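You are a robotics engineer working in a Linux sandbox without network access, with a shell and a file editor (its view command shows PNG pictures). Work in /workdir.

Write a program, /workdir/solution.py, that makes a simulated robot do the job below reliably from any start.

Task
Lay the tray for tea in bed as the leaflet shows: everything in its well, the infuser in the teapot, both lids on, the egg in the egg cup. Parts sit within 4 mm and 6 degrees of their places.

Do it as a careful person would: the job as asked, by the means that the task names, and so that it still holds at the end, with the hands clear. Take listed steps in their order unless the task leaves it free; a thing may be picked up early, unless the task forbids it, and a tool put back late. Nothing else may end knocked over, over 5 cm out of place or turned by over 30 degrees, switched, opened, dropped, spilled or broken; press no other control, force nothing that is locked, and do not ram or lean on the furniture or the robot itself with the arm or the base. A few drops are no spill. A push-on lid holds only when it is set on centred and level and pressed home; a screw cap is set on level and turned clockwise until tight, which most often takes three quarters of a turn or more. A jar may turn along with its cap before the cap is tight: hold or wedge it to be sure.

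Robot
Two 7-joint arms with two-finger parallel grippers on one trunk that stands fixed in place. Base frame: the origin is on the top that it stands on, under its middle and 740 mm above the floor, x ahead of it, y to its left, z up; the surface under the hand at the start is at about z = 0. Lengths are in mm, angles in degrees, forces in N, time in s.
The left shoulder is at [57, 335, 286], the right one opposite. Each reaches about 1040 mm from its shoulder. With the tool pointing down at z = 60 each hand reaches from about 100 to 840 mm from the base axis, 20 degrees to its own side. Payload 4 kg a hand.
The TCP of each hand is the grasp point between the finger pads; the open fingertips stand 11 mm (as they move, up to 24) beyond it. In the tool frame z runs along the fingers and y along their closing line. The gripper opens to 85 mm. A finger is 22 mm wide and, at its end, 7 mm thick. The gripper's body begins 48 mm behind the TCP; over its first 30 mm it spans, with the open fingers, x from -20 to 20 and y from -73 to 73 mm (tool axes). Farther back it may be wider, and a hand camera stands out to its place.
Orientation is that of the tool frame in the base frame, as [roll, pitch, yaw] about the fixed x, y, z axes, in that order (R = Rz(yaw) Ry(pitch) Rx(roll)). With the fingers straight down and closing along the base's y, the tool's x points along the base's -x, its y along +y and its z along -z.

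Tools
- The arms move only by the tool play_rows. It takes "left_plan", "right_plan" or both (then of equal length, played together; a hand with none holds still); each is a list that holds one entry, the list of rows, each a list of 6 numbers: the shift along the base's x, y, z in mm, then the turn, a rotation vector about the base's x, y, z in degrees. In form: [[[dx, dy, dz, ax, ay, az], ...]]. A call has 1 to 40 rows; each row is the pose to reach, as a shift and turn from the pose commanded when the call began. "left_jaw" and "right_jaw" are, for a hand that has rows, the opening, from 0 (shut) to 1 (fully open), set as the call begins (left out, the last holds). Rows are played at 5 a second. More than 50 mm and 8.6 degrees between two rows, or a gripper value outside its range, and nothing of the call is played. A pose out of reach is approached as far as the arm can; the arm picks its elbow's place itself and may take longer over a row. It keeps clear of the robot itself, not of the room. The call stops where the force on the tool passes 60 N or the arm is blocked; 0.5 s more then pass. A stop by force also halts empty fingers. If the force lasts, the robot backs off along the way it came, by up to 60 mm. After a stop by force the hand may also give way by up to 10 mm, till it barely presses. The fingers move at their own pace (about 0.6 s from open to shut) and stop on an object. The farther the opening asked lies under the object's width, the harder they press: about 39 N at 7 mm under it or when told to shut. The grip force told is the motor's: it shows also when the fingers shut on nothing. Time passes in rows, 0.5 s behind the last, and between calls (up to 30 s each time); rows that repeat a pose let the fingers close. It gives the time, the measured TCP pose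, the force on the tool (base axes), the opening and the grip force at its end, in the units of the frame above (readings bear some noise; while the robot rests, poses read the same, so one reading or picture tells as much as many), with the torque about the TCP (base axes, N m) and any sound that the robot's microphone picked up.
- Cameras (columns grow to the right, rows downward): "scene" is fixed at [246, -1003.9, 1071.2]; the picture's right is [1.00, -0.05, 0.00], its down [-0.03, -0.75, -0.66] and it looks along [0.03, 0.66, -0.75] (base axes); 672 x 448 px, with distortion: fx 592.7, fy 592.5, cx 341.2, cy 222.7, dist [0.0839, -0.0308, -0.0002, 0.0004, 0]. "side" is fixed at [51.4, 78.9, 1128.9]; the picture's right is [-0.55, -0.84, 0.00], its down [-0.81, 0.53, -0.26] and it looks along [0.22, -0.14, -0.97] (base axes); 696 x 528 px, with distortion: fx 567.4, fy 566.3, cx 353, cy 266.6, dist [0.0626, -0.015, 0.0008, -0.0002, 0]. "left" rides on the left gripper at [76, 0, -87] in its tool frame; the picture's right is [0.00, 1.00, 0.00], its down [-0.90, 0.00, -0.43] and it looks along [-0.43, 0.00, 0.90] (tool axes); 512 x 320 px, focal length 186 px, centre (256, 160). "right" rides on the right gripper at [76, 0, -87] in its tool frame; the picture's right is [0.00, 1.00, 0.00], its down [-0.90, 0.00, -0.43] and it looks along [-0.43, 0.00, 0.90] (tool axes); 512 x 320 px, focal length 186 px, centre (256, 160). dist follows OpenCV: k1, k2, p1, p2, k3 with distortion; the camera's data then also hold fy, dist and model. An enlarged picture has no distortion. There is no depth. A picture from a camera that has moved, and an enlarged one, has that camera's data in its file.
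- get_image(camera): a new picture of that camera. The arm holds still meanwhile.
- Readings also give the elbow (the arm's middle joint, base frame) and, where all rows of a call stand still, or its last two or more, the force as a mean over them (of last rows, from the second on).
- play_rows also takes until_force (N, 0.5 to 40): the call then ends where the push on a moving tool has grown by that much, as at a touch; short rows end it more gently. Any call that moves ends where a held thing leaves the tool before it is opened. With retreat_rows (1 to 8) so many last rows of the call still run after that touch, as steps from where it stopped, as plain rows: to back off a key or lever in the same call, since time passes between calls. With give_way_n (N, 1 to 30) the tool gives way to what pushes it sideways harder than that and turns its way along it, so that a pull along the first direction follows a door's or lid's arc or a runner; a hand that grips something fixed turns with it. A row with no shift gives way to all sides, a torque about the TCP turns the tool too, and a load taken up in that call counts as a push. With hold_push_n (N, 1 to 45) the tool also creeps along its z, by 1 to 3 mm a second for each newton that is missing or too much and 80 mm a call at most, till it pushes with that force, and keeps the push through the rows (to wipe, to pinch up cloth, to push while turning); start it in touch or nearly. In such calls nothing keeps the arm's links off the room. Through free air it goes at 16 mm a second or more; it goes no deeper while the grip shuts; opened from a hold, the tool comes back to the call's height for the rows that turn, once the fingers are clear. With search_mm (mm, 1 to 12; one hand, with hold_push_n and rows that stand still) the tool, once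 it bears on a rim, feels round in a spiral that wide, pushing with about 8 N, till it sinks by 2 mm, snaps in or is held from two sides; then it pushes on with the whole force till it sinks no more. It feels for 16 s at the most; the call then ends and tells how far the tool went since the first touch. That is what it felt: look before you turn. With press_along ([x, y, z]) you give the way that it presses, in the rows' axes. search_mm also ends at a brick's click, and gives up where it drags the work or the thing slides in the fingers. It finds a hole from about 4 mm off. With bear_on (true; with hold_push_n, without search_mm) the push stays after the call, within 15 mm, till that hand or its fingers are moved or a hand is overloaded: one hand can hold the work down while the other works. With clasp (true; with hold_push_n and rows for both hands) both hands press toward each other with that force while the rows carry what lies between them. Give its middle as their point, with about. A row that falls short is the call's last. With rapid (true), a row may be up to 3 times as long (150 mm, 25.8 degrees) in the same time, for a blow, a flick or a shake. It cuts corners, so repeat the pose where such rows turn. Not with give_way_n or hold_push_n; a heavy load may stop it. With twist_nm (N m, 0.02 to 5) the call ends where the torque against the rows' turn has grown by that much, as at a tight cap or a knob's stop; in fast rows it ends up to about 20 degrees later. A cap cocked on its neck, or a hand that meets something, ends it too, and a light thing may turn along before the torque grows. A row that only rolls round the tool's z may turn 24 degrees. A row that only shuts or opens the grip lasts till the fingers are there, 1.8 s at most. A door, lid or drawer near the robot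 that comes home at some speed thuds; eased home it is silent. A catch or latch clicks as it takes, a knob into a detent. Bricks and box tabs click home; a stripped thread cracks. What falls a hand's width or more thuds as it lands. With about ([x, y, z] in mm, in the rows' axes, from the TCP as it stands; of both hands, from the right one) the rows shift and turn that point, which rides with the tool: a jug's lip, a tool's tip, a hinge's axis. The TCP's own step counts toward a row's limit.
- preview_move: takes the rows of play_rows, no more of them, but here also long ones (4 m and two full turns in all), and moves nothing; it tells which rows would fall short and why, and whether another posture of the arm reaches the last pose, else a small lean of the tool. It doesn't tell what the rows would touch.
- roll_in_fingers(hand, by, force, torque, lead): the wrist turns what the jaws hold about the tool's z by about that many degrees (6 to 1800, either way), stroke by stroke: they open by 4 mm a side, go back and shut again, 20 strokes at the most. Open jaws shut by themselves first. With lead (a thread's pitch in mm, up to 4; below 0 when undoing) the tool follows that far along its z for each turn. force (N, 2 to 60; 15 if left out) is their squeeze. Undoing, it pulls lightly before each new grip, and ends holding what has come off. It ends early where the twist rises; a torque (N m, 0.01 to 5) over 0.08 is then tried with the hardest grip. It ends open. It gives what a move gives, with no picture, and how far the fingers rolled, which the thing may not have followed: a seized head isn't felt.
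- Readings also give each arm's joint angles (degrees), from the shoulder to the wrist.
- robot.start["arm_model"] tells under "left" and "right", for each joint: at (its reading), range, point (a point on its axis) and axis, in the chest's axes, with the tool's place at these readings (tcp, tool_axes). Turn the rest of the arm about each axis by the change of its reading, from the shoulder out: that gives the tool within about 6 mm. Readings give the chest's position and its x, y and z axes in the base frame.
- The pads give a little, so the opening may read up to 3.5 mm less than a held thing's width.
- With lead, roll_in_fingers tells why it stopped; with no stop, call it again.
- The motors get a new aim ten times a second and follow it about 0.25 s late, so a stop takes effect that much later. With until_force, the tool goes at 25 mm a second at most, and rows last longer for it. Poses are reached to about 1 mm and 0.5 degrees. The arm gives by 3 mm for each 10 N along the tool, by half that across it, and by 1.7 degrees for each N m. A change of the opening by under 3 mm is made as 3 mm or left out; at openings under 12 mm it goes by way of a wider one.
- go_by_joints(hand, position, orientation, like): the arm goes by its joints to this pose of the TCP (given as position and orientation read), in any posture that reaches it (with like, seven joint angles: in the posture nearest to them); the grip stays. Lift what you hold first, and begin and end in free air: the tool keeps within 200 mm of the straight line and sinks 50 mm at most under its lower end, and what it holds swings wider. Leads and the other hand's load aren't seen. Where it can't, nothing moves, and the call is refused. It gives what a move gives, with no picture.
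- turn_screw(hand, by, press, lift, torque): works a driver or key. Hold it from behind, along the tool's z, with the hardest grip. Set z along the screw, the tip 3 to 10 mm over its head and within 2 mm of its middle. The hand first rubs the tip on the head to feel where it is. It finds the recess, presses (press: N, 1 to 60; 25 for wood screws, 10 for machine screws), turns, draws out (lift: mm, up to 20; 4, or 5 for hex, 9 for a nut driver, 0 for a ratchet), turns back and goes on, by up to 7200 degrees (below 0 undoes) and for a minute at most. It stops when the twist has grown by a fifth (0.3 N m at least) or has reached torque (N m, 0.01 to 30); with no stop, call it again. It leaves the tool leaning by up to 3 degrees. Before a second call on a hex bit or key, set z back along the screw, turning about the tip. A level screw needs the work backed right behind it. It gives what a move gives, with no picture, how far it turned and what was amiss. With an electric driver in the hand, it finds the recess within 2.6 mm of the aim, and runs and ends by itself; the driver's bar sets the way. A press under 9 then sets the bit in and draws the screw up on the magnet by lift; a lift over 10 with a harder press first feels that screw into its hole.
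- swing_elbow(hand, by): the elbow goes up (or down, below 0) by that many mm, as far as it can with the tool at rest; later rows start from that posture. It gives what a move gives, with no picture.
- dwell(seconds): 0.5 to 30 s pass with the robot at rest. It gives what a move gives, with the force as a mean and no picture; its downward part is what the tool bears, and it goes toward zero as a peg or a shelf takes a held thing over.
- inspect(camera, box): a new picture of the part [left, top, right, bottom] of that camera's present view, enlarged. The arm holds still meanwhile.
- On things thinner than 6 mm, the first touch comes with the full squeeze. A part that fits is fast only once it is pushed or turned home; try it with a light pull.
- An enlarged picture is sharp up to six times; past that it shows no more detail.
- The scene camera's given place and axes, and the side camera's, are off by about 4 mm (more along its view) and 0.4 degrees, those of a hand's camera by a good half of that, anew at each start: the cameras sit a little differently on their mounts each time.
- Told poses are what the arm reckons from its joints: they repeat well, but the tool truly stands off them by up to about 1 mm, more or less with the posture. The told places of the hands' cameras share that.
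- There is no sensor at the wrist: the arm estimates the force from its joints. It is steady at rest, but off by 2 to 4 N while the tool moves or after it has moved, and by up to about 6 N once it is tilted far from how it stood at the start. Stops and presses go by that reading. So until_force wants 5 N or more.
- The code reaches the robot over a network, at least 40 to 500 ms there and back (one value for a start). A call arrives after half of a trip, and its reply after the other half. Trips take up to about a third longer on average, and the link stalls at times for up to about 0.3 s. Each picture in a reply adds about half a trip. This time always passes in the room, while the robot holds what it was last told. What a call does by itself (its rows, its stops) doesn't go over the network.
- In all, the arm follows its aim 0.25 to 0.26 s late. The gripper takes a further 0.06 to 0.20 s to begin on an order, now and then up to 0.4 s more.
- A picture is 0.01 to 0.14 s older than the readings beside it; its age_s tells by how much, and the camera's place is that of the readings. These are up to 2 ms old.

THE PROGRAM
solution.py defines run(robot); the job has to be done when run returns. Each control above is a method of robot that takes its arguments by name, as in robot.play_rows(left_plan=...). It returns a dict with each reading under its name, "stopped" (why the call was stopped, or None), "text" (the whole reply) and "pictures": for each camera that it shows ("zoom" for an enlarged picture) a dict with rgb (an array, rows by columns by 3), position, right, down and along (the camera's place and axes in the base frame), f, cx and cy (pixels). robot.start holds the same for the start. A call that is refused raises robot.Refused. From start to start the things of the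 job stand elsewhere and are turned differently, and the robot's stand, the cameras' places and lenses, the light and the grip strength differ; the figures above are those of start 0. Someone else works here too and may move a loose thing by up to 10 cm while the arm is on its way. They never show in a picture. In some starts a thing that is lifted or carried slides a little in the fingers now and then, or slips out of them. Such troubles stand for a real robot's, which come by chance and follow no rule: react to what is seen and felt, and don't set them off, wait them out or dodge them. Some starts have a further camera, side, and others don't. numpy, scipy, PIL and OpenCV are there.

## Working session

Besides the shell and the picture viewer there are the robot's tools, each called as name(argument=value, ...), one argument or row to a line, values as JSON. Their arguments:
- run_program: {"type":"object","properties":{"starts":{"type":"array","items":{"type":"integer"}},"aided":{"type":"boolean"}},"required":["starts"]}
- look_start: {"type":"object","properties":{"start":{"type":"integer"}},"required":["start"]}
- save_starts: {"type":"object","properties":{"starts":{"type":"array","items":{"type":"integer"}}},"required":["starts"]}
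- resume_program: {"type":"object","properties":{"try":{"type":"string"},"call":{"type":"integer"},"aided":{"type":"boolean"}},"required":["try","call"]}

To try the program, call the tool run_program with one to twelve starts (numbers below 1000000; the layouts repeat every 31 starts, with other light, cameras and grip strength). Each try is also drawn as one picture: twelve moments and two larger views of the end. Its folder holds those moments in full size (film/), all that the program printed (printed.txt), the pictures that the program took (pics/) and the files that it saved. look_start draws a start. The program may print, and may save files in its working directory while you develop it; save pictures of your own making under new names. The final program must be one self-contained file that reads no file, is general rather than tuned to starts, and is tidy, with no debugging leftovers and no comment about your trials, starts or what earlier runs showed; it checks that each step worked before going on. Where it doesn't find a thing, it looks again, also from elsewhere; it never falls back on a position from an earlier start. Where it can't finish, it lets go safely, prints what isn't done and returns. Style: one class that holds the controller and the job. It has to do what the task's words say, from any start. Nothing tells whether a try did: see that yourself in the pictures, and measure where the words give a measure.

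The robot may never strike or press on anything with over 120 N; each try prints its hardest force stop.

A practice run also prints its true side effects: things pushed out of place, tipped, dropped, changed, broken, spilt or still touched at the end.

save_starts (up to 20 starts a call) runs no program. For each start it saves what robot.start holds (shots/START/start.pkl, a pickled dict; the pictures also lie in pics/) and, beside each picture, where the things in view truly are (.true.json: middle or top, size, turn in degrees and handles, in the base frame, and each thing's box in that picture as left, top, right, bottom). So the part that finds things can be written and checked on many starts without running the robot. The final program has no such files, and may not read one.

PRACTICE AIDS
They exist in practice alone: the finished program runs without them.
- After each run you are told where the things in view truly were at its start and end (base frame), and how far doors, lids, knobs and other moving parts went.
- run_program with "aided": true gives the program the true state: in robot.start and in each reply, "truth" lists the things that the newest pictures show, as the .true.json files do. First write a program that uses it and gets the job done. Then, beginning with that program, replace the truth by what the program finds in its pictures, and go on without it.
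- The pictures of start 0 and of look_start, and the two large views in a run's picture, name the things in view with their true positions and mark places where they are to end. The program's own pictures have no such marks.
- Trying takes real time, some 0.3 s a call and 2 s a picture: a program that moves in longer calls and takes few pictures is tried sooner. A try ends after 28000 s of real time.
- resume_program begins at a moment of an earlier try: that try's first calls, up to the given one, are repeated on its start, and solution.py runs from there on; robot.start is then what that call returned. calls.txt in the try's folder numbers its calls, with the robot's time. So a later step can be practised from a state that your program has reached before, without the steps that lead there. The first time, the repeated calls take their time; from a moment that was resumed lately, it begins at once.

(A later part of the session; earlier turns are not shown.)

```bash
cd /workdir && sed -n 1,420p src/h_class.py
```

```text
# ----------------------------------------------------------------- the job

TILE = (104, 0, 408, 190)
HOVER_HEIGHT, RELEASE, STEPS, ROUNDS = 140, 12, 12, 3
TOLERANCES, TOLERANCES_AGAIN = (2.8, 3.5, 4, 3.5), (3.8, 4.5, 5, 5)  # aside, in height, tilted, turned
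PARKS = {"left": frame((260, 330, 400), tool_rotation(0)), "right": frame((240, -460, 400), tool_rotation(0))}
WAYPOINTS = {hand: [PARKS[hand]] + [frame((x, sign * y, z), tool_rotation(0))
                                    for z, x, y in product((330, 450), (450, 300), (50, 250))]
             for hand, sign in zip(HANDS, (1, -1))}
SURVEYS = [  # x, y, z, side, lean
    {"left": [(200, 330, 330, 0, -10), (350, 300, 330, 0, 0), (530, 300, 330, 0, 0), (500, 60, 330, 0, 0),
              (200, 60, 330, 0, -10), (330, -50, 260, 0, 0), (290, -50, 260, 180, 0)],
     "right": [(190, -460, 330, 0, -10), (350, -430, 330, 0, 0), (530, -430, 330, 0, 0), (530, -200, 330, 0, 0),
               (200, -170, 330, 0, -10), (330, -50, 260, 0, 0), (290, -50, 260, 180, 0)]},
    {"left": [(250, 400, 330, 45, -10), (480, 260, 330, -90, 10), (300, 230, 330, -90, 10), (400, 150, 330, 90, 10),
              (200, 130, 330, -45, -10)],
     "right": [(220, -560, 330, -45, -10), (480, -400, 330, 90, 10), (280, -400, 330, 90, 10),
               (400, -250, 330, -90, 10), (200, -190, 330, 45, -10)]}]


def backed(tool, z):
    """The tool, drawn back from a grasp along the faces of its fingers till it is at this height."""
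    way = UP - tool[:3, 1] * tool[2, 1]
    return shifted(tool, way / way[2] * (z - tool[2, 3]))


def hovering(tool):
    """The pose above a grasp in which the fingers clear all parts."""
    return backed(tool, max(tool[2, 3] + 55, HOVER_HEIGHT))


def gates(arm, tool):
    """High poses to leave a tool pose by, or to come to it by."""
    inward = unit((arm.shoulder - tool[:3, 3]) * (1, 1, 0))
    higher = [shifted(at_height(tool, z), inward * pull) for z, pull in (
        (210, 0), (215, 90), (220, -70), (290, 0), (295, 130), (370, 0)) if z > tool[2, 3] + 15]
    return [tool] * int(tool[2, 3] >= 195) + higher


class TeaTray:
    """Holds the controller, what is known of the room, and the job.

    A step that goes wrong raises RuntimeError, after which the part is looked
    for again and the step is tried anew.
    """

    def __init__(self, robot):
        self.robot = robot
        self.readings, self.tools, self.things = {}, {}, {}
        self.load = None
        self.note(robot.start)
        self.arms = {hand: arm_model(robot.start, hand) for hand in HANDS}
        self.mounts = {hand: np.eye(4) for hand in HANDS}
        self.balances = {hand: np.zeros(3) for hand in HANDS}
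        self.resting = {hand: self.body(hand) for hand in HANDS}
        self.parked = set()
        _, y, _, radius = np.vstack(list(self.resting.values())).T
        self.bounds = Record(far=680, left=max(435, max(y + radius) + 10), right=min(-565, min(y - radius) - 10))
        self.fixtures = MAST
        self.lost, self.unsure, self.laid, self.given_up = set(), set(), set(), set()
        self.refuted, self.cleared, self.stations, self.grasps = [], [], [], []

    # -- controller

    def note(self, reply):
        self.readings.update(reply)
        for hand in HANDS:
            if hand + "_position" in reply:
                rotation = Rotation.from_euler("xyz", reply[hand + "_orientation"], degrees=True)
                self.tools[hand] = frame(reply[hand + "_position"], rotation.as_matrix())
        if self.load:
            self.things[self.load.name] = self.tools[self.load.hand] @ inverse(self.load.grip)
        return reply.get("stopped")

    def angles(self, hand):
        return np.array(self.readings[hand + "_joint angles"], float)

    def width(self, hand):
        return int(np.clip(round(self.readings[hand + "_gripper_width"]), 0, OPEN))

    def play(self, hand, path, **options):
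        """Moves the tool through these poses; returns why it was stopped, if it was."""
        start = self.tools[hand]
        while path:
            rows = [step_between(start, pose) for pose in path[:40]]
            count = next((index + 1 for index, row in enumerate(rows) if norm(row[3:]) > 160), len(rows))
            plan = {hand + "_plan": [[row.tolist() for row in rows[:count]]]}
            if stopped := self.note(self.robot.play_rows(**plan, **options)):
                return stopped
            start, path = path[count - 1], path[count:]
        return None

    def move(self, hand, path):
        """Moves the tool through poses in free air."""
        if stopped := self.play(hand, path):
            raise RuntimeError(f"the {hand} arm was stopped: {stopped}")
        if path and norm(path[-1][:3, 3] - self.tools[hand][:3, 3]) > 6:
            raise RuntimeError(f"the {hand} arm fell short")

    def set_jaw(self, hand, width):
        self.play(hand, [self.tools[hand]], **{hand + "_jaw": min(width / OPEN, 1.0)})

    def swing_to(self, hand, tool, angles):
        orientation = Rotation.from_matrix(tool[:3, :3]).as_euler("xyz", degrees=True)
        if stopped := self.note(self.robot.go_by_joints(
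                hand=hand, position=tool[:3, 3].tolist(), orientation=orientation.tolist(), like=angles.tolist())):
            raise RuntimeError(f"the {hand} arm was stopped: {stopped}")

    def lens(self, hand, tool):
        """The whole view, without a picture, of a hand's camera at a tool pose."""
        shot = self.robot.start["pictures"][hand]
        return Record(camera=tool @ HAND_CAMERA @ self.mounts[hand], f=shot["f"],
                      centre=np.array([shot["cx"], shot["cy"]]))

    def view(self, hand, shot):
        axes = Rotation.from_matrix(np.transpose([shot["right"], shot["down"], shot["along"]])).as_matrix()
        told = frame(shot["position"], axes)
        tool = told @ inverse(HAND_CAMERA)
        fingers = placed(tool, hand_balls(self.width(hand)))
        robot = np.vstack([fingers[fingers[:, 3] < 23] + (0, 0, 0, 1.2), self.arms[hand].pillar,
                           *arm_balls(self.arms[hand], self.angles(hand)), self.body(other(hand)), self.fixtures])
        return Record(hand=hand, tool=tool, image=np.float32(shot["rgb"]), told=told, camera=told @ self.mounts[hand],
                      f=shot["f"], centre=np.array([shot["cx"], shot["cy"]]) - 0.5,
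                      robot=robot[norm(robot[:, :3] - told[:3, 3]) > robot[:, 3] + 10], balance=self.balances[hand])

    def picture(self, hand, point=None, radius=None):
        """A view of all that shows above the fingers, or enlarged round a point."""
        window = TILE
        if point is not None:
            lens = self.lens(hand, self.tools[hand])
            pixel, depth = project(lens, point)
            half = np.clip(1.1 * radius * lens.f / depth / lens.centre[1], 1 / 6, 1) * lens.centre
            pixel = np.clip(pixel, half, 2 * lens.centre - half)
            window = np.r_[pixel - half, pixel + half]
        reply = self.robot.inspect(camera=hand, box=[int(round(edge)) for edge in window])
        view = self.view(hand, reply["pictures"]["zoom"])
        self.tools[hand] = view.tool
        self.note({})
        return view

    # -- keeping clear

    def body(self, hand):
        """Balls that cover a whole arm as it stands."""
        arm = self.arms[hand]
        return np.vstack([arm.pillar, *arm_balls(arm, self.angles(hand)),
                          placed(self.tools[hand], hand_balls(self.width(hand)))])

    def others(self, *names):
        return [(SHAPES[name], pose) for name, pose in self.things.items() if name not in names]

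    def room_gap(self, balls, ignore=()):
        """How far each ball lies from the top, the walls, the shelf, the pillars and the things."""
        (x, y, z, radius), bounds = balls.T, self.bounds
        flat = np.min([z, bounds.far - x, bounds.left - y, np.maximum(y - bounds.right, bounds.far - 400 - x)], axis=0)
        return np.min([flat - radius, gap(balls, self.fixtures)]
                      + [distance(solid, pose, balls) for solid, pose in self.others(*ignore)], axis=0)

    def hand_gaps(self, tools, width, ignore=()):
        """For each tool pose, how far the hand keeps from the room."""
        balls = np.vstack([placed(tool, hand_balls(width)) for tool in tools])
        pillars = np.vstack([arm.pillar for arm in self.arms.values()])
        return np.minimum(self.room_gap(balls, ignore), gap(balls, pillars)).reshape(len(tools), -1).min(axis=1)

    def track_gap(self, hand, track, width, ignore=()):
        """How far an arm and its hand keep from everything along a track of joint angles."""
        arm, hands, links, nearest = self.arms[hand], [], [], np.inf
        for angles in track:
            upper, fore = arm_balls(arm, angles)
            hands.append(placed(forward(arm, angles)[2], hand_balls(width)))
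            links += [upper[2:], fore]
            nearest = min(nearest, gap(hands[-1], np.vstack([arm.pillar, upper])).min())
        balls = np.vstack(hands + links)
        return min(nearest, self.room_gap(balls, ignore).min(), gap(balls, self.resting[other(hand)]).min())

    def load_gap(self, name, poses, ignore=()):
        """How far a part keeps from the room at these poses."""
        balls = np.vstack([placed(pose, SHAPES[name].skin) for pose in poses])
        pillars = np.vstack([arm.pillar for arm in self.arms.values()])
        return min(self.room_gap(balls, (name, *ignore)).min(), gap(balls, pillars).min())

    def clear_end(self, hand, angles, path, width, margin, ignore=()):
        """The joint angles at the end of a path, if the arm can follow it and keep clear."""
        track = follow(self.arms[hand], angles, path)
        return track[-1] if track and self.track_gap(hand, track, width, ignore) > margin else None

    def clear_swing(self, hand, start, end, margin):
        """Whether the arm can go by its joints from one posture straight to another."""
        track = np.linspace(start, end, int(np.abs(end - start).max() / 6) + 2)
        line = np.array([forward(self.arms[hand], angles)[2][:3, 3] for angles in track])
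        stray = norm(line[:, None] - np.linspace(line[0], line[-1], 30)).min(axis=1).max()
        return (stray < 180 and line[:, 2].min() > min(line[[0, -1], 2]) - 40
                and self.track_gap(hand, track, self.width(hand)) > margin)

    def swings(self, hand, exits, stops, entries, margin):
        """The fewest stops, each a pose and its joint angles, that lead from an exit to an entry; or None."""
        routes = [[leave] for leave in exits]
        while routes:
            for route, enter in sorted(product(routes, entries), key=lambda pair: pair[0][0][0][2, 3] + pair[1][0][2, 3]):
                if self.clear_swing(hand, route[-1][1], enter[1], margin):
                    return route + [enter]
            onward = [next((route + [stop] for route in routes if self.clear_swing(hand, route[-1][1], stop[1], margin)),
                           None) for stop in stops]
            routes, stops = list(filter(None, onward)), [stop for stop, route in zip(stops, onward) if not route]
        return None

    def travel(self, hand, target, tight=False):
        """Takes the empty hand to a pose, elbow up; returns False if there is no clear way.

        With tight, it makes do with less room and may go by its joints from low down.
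        """
        arm, width, tool, angles = self.arms[hand], self.width(hand), self.tools[hand], self.angles(hand)
        wanted = posture(arm, target)
        if wanted is None or self.track_gap(hand, [wanted], width) < 8:
            return False
        margin = min(3 if tight else 12, self.track_gap(hand, [angles], width) - 1.5)
        end = self.clear_end(hand, angles, straight(tool, target, 25), width, margin) if margin > 5 else None
        if end is not None and norm(forward(arm, end)[0][3] - forward(arm, wanted)[0][3]) < 45 \
                and np.abs(end - wanted).max() < 50:
            self.take_turn(hand)
            self.move(hand, straight(tool, target))
            return True
        exits = [(gate, end) for gate in gates(arm, tool)
                 if (end := self.clear_end(hand, angles, straight(tool, gate, 25), width, margin)) is not None]
        entries = [(gate, start) for gate in gates(arm, target) if (start := posture(arm, gate)) is not None
                   and self.clear_end(hand, start, straight(gate, target, 25), width, 7) is not None]
        stops = [(pose, like) for pose in gates(arm, tool) * tight + WAYPOINTS[hand]
                 if (like := posture(arm, pose)) is not None]
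        route = entries and self.swings(hand, exits + [(tool, angles)] * tight, stops, entries, margin)
        if route:
            self.take_turn(hand)
            if route[0][0] is not tool:
                self.move(hand, straight(tool, route[0][0]))
            for stop, like in route[1:]:
                self.swing_to(hand, stop, like)
            if route[-1][0] is not target:
                self.move(hand, straight(self.tools[hand], target))
        return bool(route)

    def take_turn(self, hand):
        """Only one arm at a time is away from its parking place."""
        if hand in self.parked:
            self.park(other(hand))
            self.parked.remove(hand)

    def park(self, hand):
        if hand not in self.parked:
            if not (self.travel(hand, PARKS[hand]) or self.travel(hand, PARKS[hand], tight=True)):
                raise RuntimeError(f"the {hand} arm has no clear way back")
            self.resting[hand] = self.body(hand)
            self.parked.add(hand)

    def clear_arms(self):
        """Raises both hands, draws them away from the walls and parks them."""
        for hand in HANDS:
            arm, angles, tool = self.arms[hand], self.angles(hand), self.tools[hand]
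            raised, untwist = at_height(tool, 340), turn(-0.3 * angles[6] * forward(arm, angles)[1][6])
            inward = frame((tool[0, 3], np.clip(tool[1, 3], -380, 230), 340), untwist @ tool[:3, :3])
            path = straight(tool, raised) + straight(raised, inward)
            while path and not follow(arm, angles, path):
                path.pop()
            self.move(hand, path)
            self.resting[hand] = self.body(hand)
        for hand in HANDS:
            self.park(hand)

    # -- looking

    def look_from(self, point, sides, incline, reach, others):
        """Takes a camera to where it sees a point from one of these azimuths; returns its hand, or None."""
        options = []
        for side in sides:
            eye = point + reach * (heading(side) * np.sin(np.radians(incline)) + UP * np.cos(np.radians(incline)))
            if any(behind(solid, to_own(pose, point[None]), to_own(pose, eye), 8)[0] for solid, pose in others):
                continue
            for hand, twist, lean in product(HANDS, (0, -40, 40, -80, 80, -130, 130, 180), (0, -15, -30, -45, 20, 40, 60)):
                rotation = tool_rotation(side + twist, lean)
                tool = frame(eye - rotation @ HAND_CAMERA[:3, 3], rotation)
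                column, row = project(self.lens(hand, tool), point)[0]
                if abs(column - 256) > 130 or not 55 < row < 150 or (angles := posture(self.arms[hand], tool)) is None:
                    continue
                effort = np.abs(angles - self.angles(hand))[[1, 3, 4, 5, 6]].max() + 50 * (hand in self.parked)
                effort += (norm(point - self.arms[hand].shoulder) / 50) ** 2 + 0.3 * abs(angles[6]) + 0.2 * abs(column - 256)
                options.append((effort + 0.5 * abs(lean), hand, tool, angles, eye))
        for _, hand, tool, angles, eye in sorted(options, key=lambda option: option[0])[:60]:
            robot = np.vstack([self.arms[hand].pillar, *arm_balls(self.arms[hand], angles), self.resting[other(hand)], MAST])
            if not behind_balls(point[None], eye, robot + (0, 0, 0, 12))[0] and self.travel(hand, tool):
                return hand
        return None

    def survey_views(self, stations):
        views = []
        for hand in HANDS:
            for x, y, z, side, lean in stations[hand]:
                if self.travel(hand, frame((x, y, z), tool_rotation(side, lean))):
                    views.append(self.picture(hand))
        return views

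    def survey(self):
        """Finds the tray, calibrates both hand cameras on it, and finds all else."""
        first_views = [self.view(hand, self.robot.start["pictures"][hand]) for hand in HANDS]
        self.clear_arms()
        views = []
        for stations in SURVEYS:
            views += self.survey_views(stations)
            tray = find_tray(views)
            if tray.score > 0.2:
                break
        else:
            raise RuntimeError("the tray wasn't found")
        errors = mount_errors(tray.pose, views)
        self.things["tray"], self.mounts = errors.tray, errors.mounts
        for view in views + first_views:
            view.camera = view.told @ self.mounts[view.hand]
        for hand in HANDS:
            self.balances[hand][:] = deck_chroma(errors.tray, [view for view in views if view.hand == hand])
        table, leaflet = find_table_and_leaflet(errors.tray, views + first_views)
        (far, left), right = table + TABLE_SIZE / 2, table[1] - TABLE_SIZE[1] / 2
        self.bounds = Record(far=far, left=left, right=right)
        self.fixtures = np.vstack([MAST, (far - 65, left - 70, 55, 75)])
        for view in views:
            view.robot = np.vstack([view.robot, self.fixtures[-1]])
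        self.things["leaflet"] = leaflet.pose
        self.spot(LOOKS, views)

    def spot(self, names, views, around=None, tipped=False):
        """Searches the views for these parts, all over the table or round a point; tells if all are there."""
        area = self.bounds.far - TABLE_SIZE[0], self.bounds.right, self.bounds.far, self.bounds.left
        if around is not None:
            area = np.r_[np.maximum(area[:2], around[:2] - 190), np.minimum(area[2:], around[:2] + 190)]
        known = {name: pose for name, pose in self.things.items() if name not in names and name not in self.lost}
        found = find_parts(names, views, area, known, self.refuted, tipped)
        self.things.update(found)
        self.lost -= set(found)
        self.laid -= set(found)
        self.unsure |= set(found)
        for name, pose in found.items():
            if name != "egg" and tilt(pose) < 30:
                self.observe(name, nearest_views(views, middle_of(name, pose)), 5)
        return len(found) == len(names)

    def views_round(self, point, reach, radius=None):
        """Views of a point from above and three sides: wide ones, or of this radius."""
        views = []
        for first in (180, 60, -60):
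            if hand := self.look_from(point, first + np.array([0, -25, 25, -50, 50]), 22, reach, []):
                views.append(self.picture(hand, *(point, radius) if radius else ()))
        return views

    def search(self, name):
        """Looks for a part that isn't where it was: round its last place, then all over."""
        if name in self.things:
            last, others = self.things[name], self.others(name, *self.lost)
            below = on_level(name, last, support(name, last, others))
            views = self.views_round(middle_of(name, below), 380)
            seats = [self.seat(name)] * self.in_place(PARTS[name].host)
            for guess in [last, below] + seats:
                seen = measure(name, guess, views, others, 16, 2 * np.array(LOOSE))
                if seen.merit > PLAIN + 0.1:
                    self.things[name] = seen.pose
                    self.lost.remove(name)
                    self.laid.discard(name)
                    self.unsure.add(name)
                    return True
            if self.spot([name], views, last[:3, 3], tipped=True):
                return True
        views = []
        for stations in SURVEYS[::-1]:
            views += self.survey_views(stations)
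            if self.spot([name], views, tipped=True):
                return True
        return False

    def find_tray_again(self):
        """Finds the tray where it has been moved to; what was on it is taken to have gone along."""
        last, riders = self.things["tray"], list(filter(self.in_place, PARTS))
        views = self.views_round(last[:3, 3], 420)
        tray = max(fit(SHAPES["tray"], last, views, self.others("tray"), 12, (6, 6, .5, .1, .1, 3)), find_tray(views),
                   key=lambda seen: seen.score)
        if tray.score < 0.2:
            raise RuntimeError("the tray wasn't found")
        for name in ["tray"] + riders:
            self.things[name] = tray.pose @ inverse(last) @ self.things[name]
        self.lost.remove("tray")

    def observe(self, name, views, reach=10, spread=LOOSE):
        """Measures a part anew near its last pose; returns whether it is there, or None if it is hidden."""
        others = self.others(name, *self.lost)
        if name == "egg":  # how it leans shows only from two sides, and is left to with_turn
            spread = np.r_[spread[:3], .3, .3, 4]
        seen = measure(name, self.things[name], views, others, reach, spread)
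        if seen.count < 28:
            return None
        if max(seen.score, seen.merit + PLAIN - SEEN) < PLAIN + 0.13 * (name == "egg"):
            return False
        self.things[name], sure = with_turn(name, seen.pose, views, others)
        if sure:
            self.unsure.discard(name)
        if self.load and self.load.name == name:
            self.load.grip = inverse(self.things[name]) @ self.tools[self.load.hand]
        elif name in PARTS and self.sits(name, self.things[name]):
            self.laid.add(name)
        else:
            self.laid.discard(name)
        return True

    def close_up(self, hand, name):
        return self.picture(hand, middle_of(name, self.things[name]), SHAPES[name].size + 8)

    def confirm(self, name, views, reach=10, spread=LOOSE):
        if self.observe(name, views, reach, spread) is False:
            self.miss(name)
            raise RuntimeError(f"the {name} isn't where it was")

    def miss(self, name):
        self.lost.add(name)
        self.refuted.append((name, self.things[name]))

    def study(self, name):
        """Looks at a part from close by, side after side, till its turn is known."""
```

```bash
cd /workdir && sed -n 420,840p src/h_class.py
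```

```text
        """Looks at a part from close by, side after side, till its turn is known."""
        spec, pose, views = PARTS[name], self.things[name], []
        apart = [(solid, at) for solid, at in self.others(name) if norm((at - pose)[:2, 3]) > 12]
        first = 180 if spec.mark is None else azimuth(pose[:, 0]) + spec.mark
        for side, incline, reach in product(first + np.array([0, 110, -110, 180, 55, -55]), (45, 30), (240, 330)):
            middle = middle_of(name, self.things[name])
            if any(abs(wrapped(azimuth(view.camera[:3, 3] - middle) - side)) < 35 for view in views):
                continue
            if hand := self.look_from(middle, side + np.array([0, -15, 15, -30, 30]), incline, reach, apart):
                views.append(self.close_up(hand, name))
                self.confirm(name, views)
                if name not in self.unsure:
                    return
        if len(views) < 2:
            raise RuntimeError("it can't be seen well enough")
        self.unsure.discard(name)

    def watch(self, view, *known):
        """Finds again whatever a wide view shows to have left its place."""
        for name in set(self.things) & set(LOOKS) - set(known) - self.lost:
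            pose, others = self.things[name], self.others(name)
            edges = gather(SHAPES[name], pose, [view], others, 6, "body")
            whole = len(outline(SHAPES[name], to_own(pose, view.camera[:3, 3]), "body"))
            if edges and len(edges.place) > 0.7 * whole and nearest_edges(edges, np.zeros(6), 2)[0].mean() < 0.3:
                self.lost.add(name)
                self.spot([name], [view], pose[:3, 3])

    # -- planning

    def seat(self, name):
        """The pose that a part has in its place: on its host, drawn a little toward the middle of their well."""
        spec, tray = PARTS[name], self.things["tray"]
        position, base = to_base(self.things[spec.host], spec.seat), spec
        while base.host != "tray":
            base = PARTS[base.host]
        aside = (to_base(tray, base.seat) - position) * (1, 1, 0)
        return standing(position + unit(aside) * min(norm(aside), 0.7), azimuth(tray[:, 0]))

    def rim_round(self, name, pose):
        """The height of the egg cup's rim if the part is the egg and sits in it, else None."""
        if name == "egg" and "egg cup" in self.things:
            rim = to_base(self.things["egg cup"], UP * LOOKS["egg cup"].rim[0])
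            if norm(to_base(pose, UP * PARTS[name].height) - rim) < 9:
                return rim[2]
        return None

    def sits(self, name, pose):
        """Whether a part at a pose is on its seat. One that has passed before is given more play."""
        spec = PARTS[name]
        if spec.host not in self.things:
            return False
        seat = self.seat(name)
        miss = middle_of(name, pose) - middle_of(name, seat)
        twist = wrapped(azimuth(pose[:, 0]) - azimuth(seat[:, 0]), spec.period) if spec.period else 0
        errors = np.array([norm(miss[:2]), abs(miss[2]), tilt(pose), abs(twist)])
        return bool(np.all(errors < (TOLERANCES_AGAIN if name in self.laid else TOLERANCES)))

    def in_place(self, name):
        return name == "tray" or (name in self.laid - self.lost and self.in_place(PARTS[name].host))

    def end_costs(self, pose, grips, width, ignore):
        """What it costs each hand to come down on a part at a pose in each grip, and its wrist's angle there."""
        tools = [pose @ grip for grip in grips.values()]
        rooms = np.min([self.hand_gaps([backed(tool, tool[2, 3] + rise) for tool in tools], width, ignore)
                        for rise in (0, 20, 45)], axis=0)
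        costs = {}
        for hand, (key, tool, room) in product(HANDS, zip(grips, tools, rooms)):
            arm = self.arms[hand]
            if room > 2 and (angles := posture(arm, tool)) is not None:
                slack = leeway(arm, angles)
                reach = norm(tool[:2, 3] - arm.shoulder[:2])
                links = np.vstack(arm_balls(arm, angles))[2:]
                x, y, _, radius = links.T
                apart = min(gap(np.vstack([links, placed(tool, hand_balls(85)[-13:])]), self.resting[other(hand)]).min(),
                            np.min([self.bounds.far - x, self.bounds.left - y] - radius))
                if apart > 8:
                    cost = 70 / room + 100 / apart + 25 / slack.min() + 200 / slack[6] + reach / 60
                    costs[hand, key] = cost, angles[6]
        return costs

    def options(self, name, poses, station=None):
        """The grips and hands that may take a part from one of these poses to its place, or to a station.

        Each has its cost; one that leaves the part turned wrongly, to be gripped once more, costs most.
        """
        spec, rim, options = PARTS[name], self.rim_round(name, poses[0]), []
        grips = {hold: grip_for(name, poses[0], hold, rim) for hold in holds(name, poses[0], rim)}
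        rooms = {hold: finger_room(name, poses[0], grip) for hold, grip in grips.items()
                 if abs((poses[0] @ grip)[2, 1]) < 0.52 and (poses[0] @ grip)[2, 2] < -0.4}
        from_above = {hold: grips[hold] for hold, room in rooms.items() if room > 1.5}
        if not from_above:
            return []
        if station is None:
            leaving = self.end_costs(self.seat(name), grips, spec.width + RELEASE, [name, *{spec.host} - {"tray"}])
        else:
            leaving = self.end_costs(station, from_above, spec.width + RELEASE, [name])
        for pose in poses:
            taking = self.end_costs(pose, from_above, spec.opening, [name] + [spec.host] * (rim is not None))
            for (hand, hold), (cost, wrist) in taking.items():
                (side, lean, offset), grip = hold, grips[hold]
                cost += 30 / rooms[hold] + 15 * lies(pose) * abs((pose @ grip)[2, 1])
                cost += 12 * sum(norm(step_between(pose @ grip, tried)) < 22 for tried in self.grasps)
                cost += 0.35 * (abs(lean) if station is None else 180 - tilt(pose @ grip))
                cost += 0 if spec.mark is None else 0.03 * abs(wrapped(side - spec.mark))
                for yaw in range(0, 360, 15) if station is None and rim is None else [0]:
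                    if end := leaving.get((hand, ((side + yaw) % 360, lean, offset))):
                        wrong = abs(wrapped(yaw, spec.period)) if spec.period else 0
                        total = cost + end[0] + 0.04 * abs(end[1] - wrist) + (150 + wrong if wrong else 0)
                        options.append(Record(cost=total, name=name, hand=hand, hold=hold, grip=grip, yaw=yaw,
                                              home=pose, rim=rim, station=station))
        return options

    def plans(self, name, poses, station=None):
        """Those options that work out in thought, the cheapest first."""
        tried = []
        for plan in sorted(self.options(name, poses, station), key=lambda option: option.cost):
            likes = [each for each in tried if each.hand == plan.hand and each.home is plan.home
                     and abs(wrapped(each.yaw - plan.yaw)) < 40 and norm(turn_vector(each.grip @ inverse(plan.grip))) < 25]
            if len(likes) < 2 - (len(poses) > 1) and len(tried) < 80 - 50 * (len(poses) > 1):
                tried.append(plan)
                if self.feasible(plan):
                    yield plan

    def detours(self, name):
        """Plans that set a part down on a free, flat spot: best one from which it can go straight to its place."""
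        pose, middle, sites = self.things[name], middle_of(name, self.things[name]), []
        spots = [to_base(self.things["tray"], PARTS["cup"].seat)] * (name == "egg") + self.cleared
        for spot in sorted(spots, key=lambda spot: norm(spot - middle) + 4 * max(330 - spot[0], 0))[:5]:
            stations = [on_level(name, nudged(pose, np.r_[spot - middle, 0, 0, yaw], middle), spot[2])
                        for yaw in sorted(range(-180, 180, 30), key=abs)]
            stations = [station for station in stations if self.load_gap(name, [shifted(station, UP * 16)]) > 9
                        and all(norm(step_between(station, used)) > 25 for used in self.stations)]
            for onward in islice(self.plans(name, stations), 3) if stations else ():
                yield from self.plans(name, [pose], onward.home)
            sites += stations[:7]
        for station in sites:
            yield from self.plans(name, [pose], station)

    def goal(self, plan):
        if plan.station is not None:
            return plan.station
        if plan.rim is not None:
            return standing(self.seat(plan.name)[:3, 3], azimuth(plan.home[:, 0]))
        return self.seat(plan.name) @ standing((0, 0, 0), plan.yaw)

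    def feasible(self, plan, care=1.0):
        """Plays a plan through in thought. Care scales the margins that it has to keep."""
        spec, arm, tool = PARTS[plan.name], self.arms[plan.hand], plan.home @ plan.grip
        angles = posture(arm, hovering(tool)) if care == 1 else self.angles(plan.hand)
        track = angles is not None and follow(arm, angles, straight(hovering(tool), tool, 15), care)
        ignore = [plan.name] + [spec.host] * (plan.rim is not None)
        return bool(track and self.track_gap(plan.hand, track, spec.opening, ignore) > 1.9 * care
                    and self.carry_path(plan, track[-1], self.goal(plan), care))

    def carry_path(self, load, angles, goal, care):
        """A low, clear way for the tool with a part in it, from these joint angles to over a goal; or None."""
        name, spec, arm = load.name, PARTS[load.name], self.arms[load.hand]
        start, end, to_part = forward(arm, angles)[2], goal @ load.grip, inverse(load.grip)
        feet = [foot(name, tool @ to_part) for tool in (start, end)]
        if len(SHAPES[name].balls) and self.room_gap(placed(goal, SHAPES[name].balls), [name]).min() < 3 * care - 3:
            return None
        for margin, height, bulge, long_way in product((16, 2 + 5 * care), (55, 85, 120, 160, 200), (0, -80, 80),
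                                                       (False, True)):
            up = shifted(start, UP * max(height - feet[0], 18))
            over = shifted(end, UP * max(height - feet[1], spec.sink + 22))
            line = straight(up, over, 20, long_way)
            half = shifted(line[len(line) // 2], X * bulge)
            across = straight(up, half) + straight(half, over) if bulge else straight(up, over, 40, long_way)
            between = [pose for pair in zip([up] + across, across) for pose in straight(*pair, 20)]
            if self.load_gap(name, [tool @ to_part for tool in [up] + between]) < margin:
                continue
            lift = straight(start, up, 20)
            track = follow(arm, angles, lift + between + straight(over, end, 15), care)
            if track is None:
                continue
            carrying, lowering = track[len(lift) - 1:len(lift + between)], track[len(lift + between):]
            if self.track_gap(load.hand, carrying, int(spec.width), [name]) > 0.7 * margin and self.track_gap(
                    load.hand, lowering, int(spec.width + RELEASE), [name, *{spec.host} - {"tray"}]) > 4 * care - 2:
                return lift + across
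        return None

    # -- handling

    def approach(self, name):
        """Brings an open hand over a part, in a way that lets it reach its place; returns that plan, or None."""
        spec = PARTS[name]
        for plan in chain(self.plans(name, [self.things[name]]), self.detours(name)):
            if abs(self.width(plan.hand) - spec.opening) > 3:
                self.set_jaw(plan.hand, spec.opening)
            hover = hovering(plan.home @ plan.grip)
            if self.travel(plan.hand, hover):
                wanted = posture(self.arms[plan.hand], hover)
                if not self.feasible(plan, 0.9) and self.clear_swing(plan.hand, self.angles(plan.hand), wanted, 6):
                    self.swing_to(plan.hand, hover, wanted)
                return plan
        return None

    def aim(self, plan):
        """Fits a plan to where its part is now known to be; returns the tool's pose for the grasp."""
        plan.home = self.things[plan.name]
        plan.grip = grip_for(plan.name, plan.home, plan.hold, plan.rim)
        return plan.home @ plan.grip

    def pick(self, plan):
        """Comes down on a part, looking as it goes, and grips it."""
        name, hand, spec = plan.name, plan.hand, PARTS[plan.name]
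        planned, wide = plan.home @ plan.grip, self.picture(hand)
        self.watch(wide, name)
        if not self.observe(name, [self.close_up(hand, name)]):
            self.miss(name)
            self.spot([name], [wide], planned[:3, 3])
            raise RuntimeError("it isn't where it was")
        tool = self.aim(plan)
        change = step_between(planned, tool)
        if norm(change[:3]) > 8 or norm(change[3:]) > 10:
            raise RuntimeError("it stands otherwise than planned")
        self.grasps.append(tool)
        if not self.feasible(plan, 0.6):
            raise RuntimeError("there is less room than planned")
        self.move(hand, straight(self.tools[hand], backed(tool, self.tools[hand][2, 3])))
        self.play(hand, straight(self.tools[hand], backed(tool, tool[2, 3] + 30), 12), until_force=7)
        for _ in range(3):
            self.confirm(name, [self.close_up(hand, name)], 6)
            tool = self.aim(plan)
            if norm(tool[:3, 3] - self.tools[hand][:3, 3]) < 1.2:
                break
            level = backed(tool, self.tools[hand][2, 3])
            self.play(hand, [*straight(self.tools[hand], level, 4), *straight(level, tool, 4)], until_force=7)
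        if norm(tool[:3, 3] - self.tools[hand][:3, 3]) > 3:
            raise RuntimeError("the fingers didn't get round it")
        self.set_jaw(hand, spec.squeeze)
        if not self.gripping(hand, name):
            self.set_jaw(hand, spec.opening)
            self.unsure.add(name)
            raise RuntimeError("the fingers didn't close on it as they should")
        self.load = plan
        self.load.grip = inverse(self.things[name]) @ self.tools[hand]

    def gripping(self, hand, name, play=4):
        spec, width = PARTS[name], self.readings[hand + "_gripper_width"]
        return abs(width - spec.width) < play and width > spec.squeeze + 1.5

    def carry(self, goal):
        hand = self.load.hand
        path = self.carry_path(self.load, self.angles(hand), goal, 0.8) \
            or self.carry_path(self.load, self.angles(hand), goal, 0.25)
        if path is None:
            raise RuntimeError("there is no clear way to carry it")
        self.move(hand, path)

    def sight(self):
        """Measures the held part and its seat in the same pictures."""
        name, hand, host = self.load.name, self.load.hand, PARTS[self.load.name].host
        held, seat = middle_of(name, self.things[name]), middle_of(name, self.seat(name))
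        views = [self.picture(hand), self.picture(hand, (held + seat) / 2, SHAPES[name].size + 8 + norm(held - seat) / 4)]
        if not self.observe(name, views[1:]) and self.observe(name, views[1:], 22, 2.5 * np.array(LOOSE)) is False:
            raise RuntimeError("it isn't seen in the fingers")
        tray = fit(SHAPES["tray"], self.things["tray"], views, self.others("tray"), 5, (1.5, 1.5, .4, .05, .05, .3))
        if tray.score > 0.2:
            self.things["tray"] = tray.pose
        elif tray.count > 100:
            self.lost.add("tray")
            raise RuntimeError("the tray isn't where it was")
        if host != "tray":
            self.confirm(host, views[1:], 5, SNUG)
        return views[0]

    def put(self):
        """Lines the held part up over its seat, and lowers it till it is felt and seen to sit."""
        load = self.load
        name, hand, spec = load.name, load.hand, PARTS[load.name]
        self.watch(self.sight(), name, spec.host)
        for _ in range(4):
            for _ in range(3):
                entry = shifted(self.goal(load) @ load.grip, UP * (spec.sink + 6))
                level = at_height(entry, max(entry[2, 3], self.tools[hand][2, 3]))
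                self.move(hand, straight(self.tools[hand], level, 20) + straight(level, entry, 15))
                self.sight()
                if norm(self.things[name][:2, 3] - self.goal(load)[:2, 3]) < 2.5 and tilt(self.things[name]) < 2.5:
                    break
            seated = self.goal(load) @ load.grip
            level = at_height(seated, self.tools[hand][2, 3])
            self.play(hand, straight(self.tools[hand], level, 2) + straight(level, shifted(seated, -2.5 * UP), 2.2),
                      until_force=6)
            self.observe(name, [self.close_up(hand, name)], 6)
            if self.things[name][2, 3] - self.goal(load)[2, 3] < min(spec.sink - 4.2, 14) and tilt(self.things[name]) < 4:
                return
            self.move(hand, straight(self.tools[hand], shifted(self.tools[hand], UP * 8), 4))
        raise RuntimeError("it doesn't go into its seat")

    def release(self):
        """Opens the fingers a little, lifts the hand clear and looks at what it has left."""
        load, self.load = self.load, None
        self.unsure.add(load.name)
        self.set_jaw(load.hand, PARTS[load.name].width + RELEASE)
        self.withdraw(load.hand)
        if self.observe(load.name, [self.close_up(load.hand, load.name)], 14) is False:
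            self.lost.add(load.name)
        elif not self.in_place(load.name):
            self.unsure.add(load.name)
        elif tilt(load.home) < 3 and load.home[2, 3] < 12 and self.load_gap(load.name, [shifted(load.home, UP * 20)]) > 12:
            self.cleared.append(load.home[:3, 3])

    def withdraw(self, hand):
        tool = self.tools[hand]
        if tool[2, 3] < 200:
            path = straight(tool, hovering(tool), 15)
            while path and not follow(self.arms[hand], self.angles(hand), path):
                path.pop()
            self.move(hand, path)

    def lower(self):
        """Lowers the held part till it is felt to stand, and lets go."""
        name, hand = self.load.name, self.load.hand
        tool, height = self.tools[hand], foot(name, self.things[name])
        self.play(hand, straight(tool, shifted(tool, -UP * (height + 2)), 4), until_force=6)
        self.release()

    def set_down(self, pose):
        self.carry(pose)
        self.lower()

    def attempt(self, step, *arguments):
        """Takes a step; tells what went wrong, if anything did, and returns whether nothing did."""
        try:
            step(*arguments)
        except Exception as setback:
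            print(f"{step.__name__}({', '.join(map(str, arguments))}): {setback}")
            return False
        return True

    def give_back(self, on_the_spot):
        """Sets the held part down where it came from, or where it is."""
        name, hand = self.load.name, self.load.hand
        self.set_jaw(hand, PARTS[name].squeeze)
        if not self.gripping(hand, name, 0.5 * PARTS[name].width):
            self.lost.add(name)
            self.load = None
        elif on_the_spot:
            self.lower()
        else:
            self.set_down(self.load.home)

    def recover(self):
        """After a setback: leaves the hands empty and clear of the things."""
        for on_the_spot in (False, False, True):
            if self.load:
                self.attempt(self.give_back, on_the_spot)
        for hand in set(HANDS) - self.parked:
            if self.tools[hand][2, 3] < HOVER_HEIGHT - 5:
                self.attempt(self.withdraw, hand)

    def locate(self, name):
        """Makes sure of where a part is."""
        if "tray" in self.lost:
            self.find_tray_again()
        if (name not in self.things or name in self.lost) and not self.search(name):
            self.given_up.add(name)
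            raise RuntimeError("it wasn't found")
        if name in self.unsure:
            self.study(name)

    def lay(self, name):
        """Takes a part one step toward its place, unless it proves to be there."""
        self.locate(name)
        if self.in_place(name) or not self.in_place(PARTS[name].host):
            return
        if (plan := self.approach(name)) is None:
            self.unsure.add(name)
            self.given_up.add(name)
            raise RuntimeError("no grasp takes it to its place")
        self.pick(plan)
        if plan.station is not None:
            self.stations.append(plan.station)
            self.set_down(plan.station)
            return
        self.carry(self.goal(plan))
        self.put()
        self.release()

    def review(self):
        """Looks the tray over from three sides; a part that seems out of place is to be studied."""
        views = self.views_round(self.things["tray"][:3, 3] + UP * 50, 340, 190)
        for name in filter(self.in_place, PARTS):
            others = self.others(name, *self.lost)
            seen = measure(name, self.things[name], views, others, 8, SNUG)
            if name != "infuser" and seen.count >= 28 and not (
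                    seen.score > PLAIN and self.sits(name, with_turn(name, seen.pose, views, others)[0])):
                self.unsure.add(name)

    def wanting(self):
        """The parts, in the leaflet's order, that are out of place or in doubt and whose seats are ready."""
        return [name for name, spec in PARTS.items() if name not in self.given_up
                and self.in_place(spec.host) and (name in self.unsure or not self.in_place(name))]

    def lay_all(self):
        """One round: lays every part that wants it, giving a part up after too many steps."""
        steps = []
        while names := self.wanting():
            steps.append(names[0])
            if not self.attempt(self.lay, names[0]):
                self.recover()
            if steps.count(names[0]) == STEPS:
                self.given_up.add(names[0])

    def work(self):
        if self.attempt(self.survey):
            for _ in range(ROUNDS):
                self.lay_all()
                self.attempt(self.review)
                self.given_up.clear()
                if not self.wanting():
                    break
        for hand in HANDS:
            self.attempt(self.park, hand)
        missing = [name for name in PARTS if name in self.unsure or not self.in_place(name)]
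        print("Not done, or not seen to be: " + ", ".join(missing) if missing else "The tray is laid.")


def run(robot):
    TeaTray(robot).work()
```

```bash
cd /workdir && cat dev/mock.py dev/t_plan.py dev/lib.py dev/brief.sh dev/all_plan.sh dev/ed.py
```

```text
"kinematic mock robot + truth based perception for planner tests"
import sys,pickle,json,time; sys.path.insert(0,'/workdir/dev')
from lib import *
for _f in sorted(glob.glob('/workdir/src/[h-z]_*.py')): exec(compile(open(_f).read(),_f,'exec'))
class Mock:
    class Refused(Exception): pass
    def __init__(s,k):
        s.start=load(k); s.start['pictures']={h:s.start['pictures'][h] for h in HANDS}; s.arms={h:arm_model(s.start,h) for h in HANDS}
        s.q={h:np.array(s.start[h+'_joint angles'],float) for h in HANDS}; s.w={h:85. for h in HANDS}; s.t=0; s.calls=0; s.pics=0; s.hold=None
    def tool(s,h): return forward(s.arms[h],s.q[h])[2]
    def reply(s,stopped=None):
        s.calls+=1; r=dict(time=s.t,stopped=stopped,text='')
        for h in HANDS:
            T=s.tool(h); r.update({h+'_position':T[:3,3].tolist(),h+'_orientation':Rotation.from_matrix(T[:3,:3]).as_euler('xyz',degrees=True).tolist(),h+'_joint angles':s.q[h].tolist(),h+'_gripper_width':s.w[h],h+'_contact_force':[0,0,0],h+'_grasp_force':0})
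        return r
    def play_rows(s,**k):
        for h in HANDS:
            if h+'_plan' in k:
                rows=np.array(k[h+'_plan'][0]); assert 1<=len(rows)<=40
                T=s.tool(h); P=[frame(T[:3,3]+r[:3],turn(r[3:])@T[:3,:3]) for r in rows]
                for a,b in zip([T]+P,P):
                    d=step_between(a,b); assert norm(d[:3])<=50 and norm(d[3:])<=8.6,d
                if h+'_jaw' in k: assert 0<=k[h+'_jaw']<=1; s.w[h]=k[h+'_jaw']*85
                tr=follow(s.arms[h],s.q[h],[q for a,b in zip([T]+P,P) for q in straight(a,b,20)],0); assert tr,'limit'
                s.q[h]=tr[-1]; s.t+=.2*len(rows)+.8
        return s.reply()
    def go_by_joints(s,hand,position,orientation,like):
        s.t+=1.3+np.abs(np.array(like)-s.q[hand]).max()/19; s.q[hand]=np.array(like); return s.reply()
    def inspect(s,camera,box):
        C=s.tool(camera)@HAND_CAMERA; s.t+=.5; s.pics+=1
        return dict(pictures=dict(zoom=dict(rgb=np.zeros((4,4,3)),position=C[:3,3],right=C[:3,0],down=C[:3,1],along=C[:3,2],f=186,cx=2,cy=2)))
exec(open('/workdir/dev/mock.py').read())
def world(k,E=90):
    T=truth(k); W={}
    for n in NAMES:
        if NAMES[n] not in T: continue
        W[n]=true_pose(T,n)
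        if n=='egg' and k%31 in(4,6,11,13,16,20,23,25): t=T[NAMES[n]]; W[n]=frame(t['centre'],turn(heading(float(t['yaw']+E))*t['tilt']))@frame(-SHAPES[n].middle)
    c=T['bamboo bed tray']['centre']; s=T.get('succulent')
    return W,(np.array(s['centre'][:2])+(65,70) if s else np.array([735,585+round((c[1]+15)/50)*50]))
def setup(k,E=90):
    m=Mock(k); j=TeaTray(m); W,corner=world(k,E); j.clear_arms(); j.things.update(W); j.bounds=Record(far=corner[0],left=corner[1],right=corner[1]-1200)
    j.fixtures=np.vstack([MAST,(corner[0]-65,corner[1]-70,55,75)]); return m,j,W
def do(m,j,n):
    spec=PARTS[n]; out=[]
    for rep in range(3):
        t=time.time(); sj=j.set_jaw; p=j.approach(n); dt=time.time()-t
        if p is None: out.append(n.upper()+' NO PLAN %.0fs'%dt); j.things[n]=j.seat(n); j.laid.add(n); break
        h=p.hand; tool=j.things[n]@p.grip; g1=j.hand_gaps([tool],spec.opening,[n])[0]; j.move(h,straight(j.tools[h],tool,15)); m.w[h]=spec.width; j.load=p; goal=j.goal(p)
        path=j.carry_path(p,j.angles(h),goal,.8)
        if path is None: out.append(n.upper()+' NO CARRY'); j.load=None; j.things[n]=j.seat(n); j.laid.add(n); j.withdraw(h); break
        j.move(h,path); top=j.things[n][2,3]; j.move(h,straight(j.tools[h],goal@p.grip,15)); j.load=None; j.things[n]=goal; j.laid|={n} if j.sits(n,goal) else set(); g2=j.hand_gaps([j.tools[h]],spec.width+RELEASE,[n,*{spec.host}-{'tray'}])[0]; end=j.tools[h]; j.withdraw(h)
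        lean=tilt(p.grip@np.diag([1,-1,-1,1])); out.append('%s%s%s'%(h[0],'/%d'%round(lean) if lean>1 else '','(%d,%d)'%(g1,g2) if min(g1,g2)<7 else '')+' c%d'%p.cost+('^%d'%top if top>130 else '')+(' %.0fs'%dt if dt>4 else '')+(' STATION %s az %d'%(goal[:2,3].round(),azimuth(goal[:,2])) if p.station is not None else '' if j.in_place(n) else ' REGRIP '+n))
        if os.environ.get('BACK'):
            import copy; j2=copy.deepcopy(j)
            if not j2.travel(h,PARKS[h]): out.append('TIGHT' if j2.travel(h,PARKS[h],True) else 'STUCK %s'%j.angles(h).round())
        if p.station is not None: j.stations.append(p.station)
        if j.in_place(n): break
    return ' '.join(out)
if __name__=='__main__' and not os.environ.get('LIB'):
  only=os.environ.get('ONLY')
  for k in map(int,sys.argv[1:]) if len(sys.argv)>1 else range(31):
   for E in eval(os.environ.get('E','[90]')):
    m,j,W=setup(k,E); out=[]; t0=time.time()
    for n in PARTS:
        if n not in W: out.append(n+' absent'); j.things[n]=j.seat(n); j.laid.add(n); continue
        if only and n!=only:
            if list(PARTS).index(n)<list(PARTS).index(only): j.cleared.append(j.things[n][:3,3]); j.things[n]=j.seat(n); j.laid.add(n)
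            continue
        out.append(do(m,j,n))
    print(k,E,' '.join(out),'| t %.0f cpu %.0f'%(m.t,time.time()-t0),flush=True)
import sys,glob,json,time,os
sys.path.insert(0,'/workdir/dev')
from common import load,truth,pic,sheet
for _f in sorted(glob.glob('/workdir/src/[a-g]_*.py')): exec(compile(open(_f).read(),_f,'exec'))
np.set_printoptions(precision=2,suppress=True,linewidth=170)
NAMES={'teapot':'small green teapot','infuser':'steel infuser','teapot lid':'green teapot lid','sugar pot':'white sugar pot','milk jug':'white milk jug','sugar lid':'white sugar lid','timer':'red sand timer','egg cup':'blue egg cup','egg':'boiled egg','cup':'yellow cup','tray':'bamboo bed tray','leaflet':'tea tray leaflet'}
OFF={'milk jug':9,'cup':14.5}
def true_pose(T,n):
    t=T[NAMES[n]]; return standing(t['centre'],t['yaw'])@frame((0,-OFF.get(n,0),-t['size'][2]/2))
def mkview(path,width=None,err=np.eye(4)):
    p=pic(path); R=np.stack([p['right'],p['down'],p['along']],1); u,_,v=np.linalg.svd(R); cam=frame(p['position'],u@v)
    tool=cam@inverse(HAND_CAMERA)
    return Record(image=np.float32(p['rgb']),camera=cam@err,told=cam,f=p['f'],centre=np.array([p['cx'],p['cy']])-.5,robot=placed(tool,hand_balls(85. if width is None else width))+(0,0,0,1.5),tool=tool,path=path)
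def overlay(view,items,others=(),k=2,crop=None,part='all',gain=1):
    im=cv2.resize(np.uint8(np.clip(view.image[:,:,::-1]*gain,0,255)),None,fx=k,fy=k,interpolation=cv2.INTER_CUBIC); allp=[]
    for i,(solid,pose) in enumerate(items):
        L=outline(solid,to_own(pose,view.camera[:3,3]),part); P=to_base(pose,L[:,:3]); P=P[unhidden(view,P,list(others)+items[:i]+items[i+1:])]
        for u in (project(view,P)[0]+.5)*k-.5: cv2.circle(im,tuple(np.int32(u*16)),int(9*k/2),(255,0,255),-1,cv2.LINE_AA,4); allp.append(u)
    if crop and allp:
        a=np.int32(np.maximum(np.min(allp,0)-crop,0)); b=np.int32(np.max(allp,0)+crop); im=im[a[1]:b[1],a[0]:b[0]]
    return im
def survey(run):
    d=json.load(open(run+'/shots.json')); fs=sorted(glob.glob(run+'/pics/*zoom.png')); V=[]
    for f,s in zip(fs,d['shots']):
        v=mkview(f[:-4]); v.hand=s['hand']; v.tool=np.array(s['tool']); V.append(v)
    return V,d['truth']
RUNS=sorted(glob.glob('/workdir/runs/009_*')+glob.glob('/workdir/runs/010_*'),key=lambda r:int(r.split('start')[1]))
def adj(pose,about):
    "maps a step in pose's own axes (about its origin) to a base step about a point"
    R=pose[:3,:3]; d=about-pose[:3,3]; K=np.array([[0,d[2],-d[1]],[-d[2],0,d[0]],[d[1],-d[0],0]])
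    return np.block([[R,K@R*np.pi/180],[np.zeros((3,3)),R]])
def own(step): return frame(step[:3],turn(step[3:]))
def orbit(run):
    d=json.load(open(run+'/shots.json')); fs=sorted(glob.glob(run+'/pics/*zoom.png')); V=[]; assert len(fs)==len(d['shots']),(len(fs),len(d['shots']))
    for f,s in zip(fs,d['shots']):
        v=mkview(f[:-4],s['width'],np.array(d['mounts'][s['hand']])); v.hand=s['hand']; v.tag=s['tag']; V.append(v)
    return V,{n:np.array(p) for n,p in d['things'].items()},d['truth']
import pickle
def shots(run):
    "views of a harness run (lazy)"
    run=glob.glob('/workdir/runs/%s*'%run)[0] if not os.path.isdir(run) else run
    S=pickle.load(open(run+'/shots.pkl','rb')); fs=sorted(glob.glob(run+'/pics/*zoom.png'),key=lambda f:int(os.path.basename(f).split('_')[0]))
    def get(i):
        s=S[i]; v=mkview(fs[i][:-4],s['width']); v.camera=s['camera']; v.robot=s['robot']; v.balance=s['balance']; v.hand=s['hand']; v.things=s['things']; v.truth=s['truth']; return v
    return get,min(len(S),len(fs))
#!/bin/sh
# condensed log: setbacks, unseen, ...
for r in "$@"; do for d in /workdir/runs/$r*; do echo "== $(basename $d)"
awk '/UNSEEN|HIDDEN|^[a-zA-Z]|search|STATION|RIM|surveyed|again/{print substr($0,1,230); next} /spot/{if($0~/False/)print; next} /! #/{if($0!~/changed by as much/)print substr($0,1,170)}' $d/log.txt; done; done
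#!/bin/sh
cd /workdir; export OMP_NUM_THREADS=1 OPENBLAS_NUM_THREADS=1
(python dev/t_plan.py $(seq 0 2 30) & python dev/t_plan.py $(seq 1 2 29); wait) 2>&1 | sort -n
def sub(path,old,new,count=1):
    s=open(path).read(); assert s.count(old)>=1,(path,old[:60]); open(path,'w').write(s.replace(old,new,count))
def between(path,a,b,new):
    s=open(path).read(); i=s.index(a); j=s.index(b,i) if b else len(s); open(path,'w').write(s[:i]+new+s[j:])
A,B,C,D,E,F,H=['/workdir/src/'+n+'.py' for n in 'a_geometry b_arm c_shapes d_things e_vision f_finding h_class'.split()]
```

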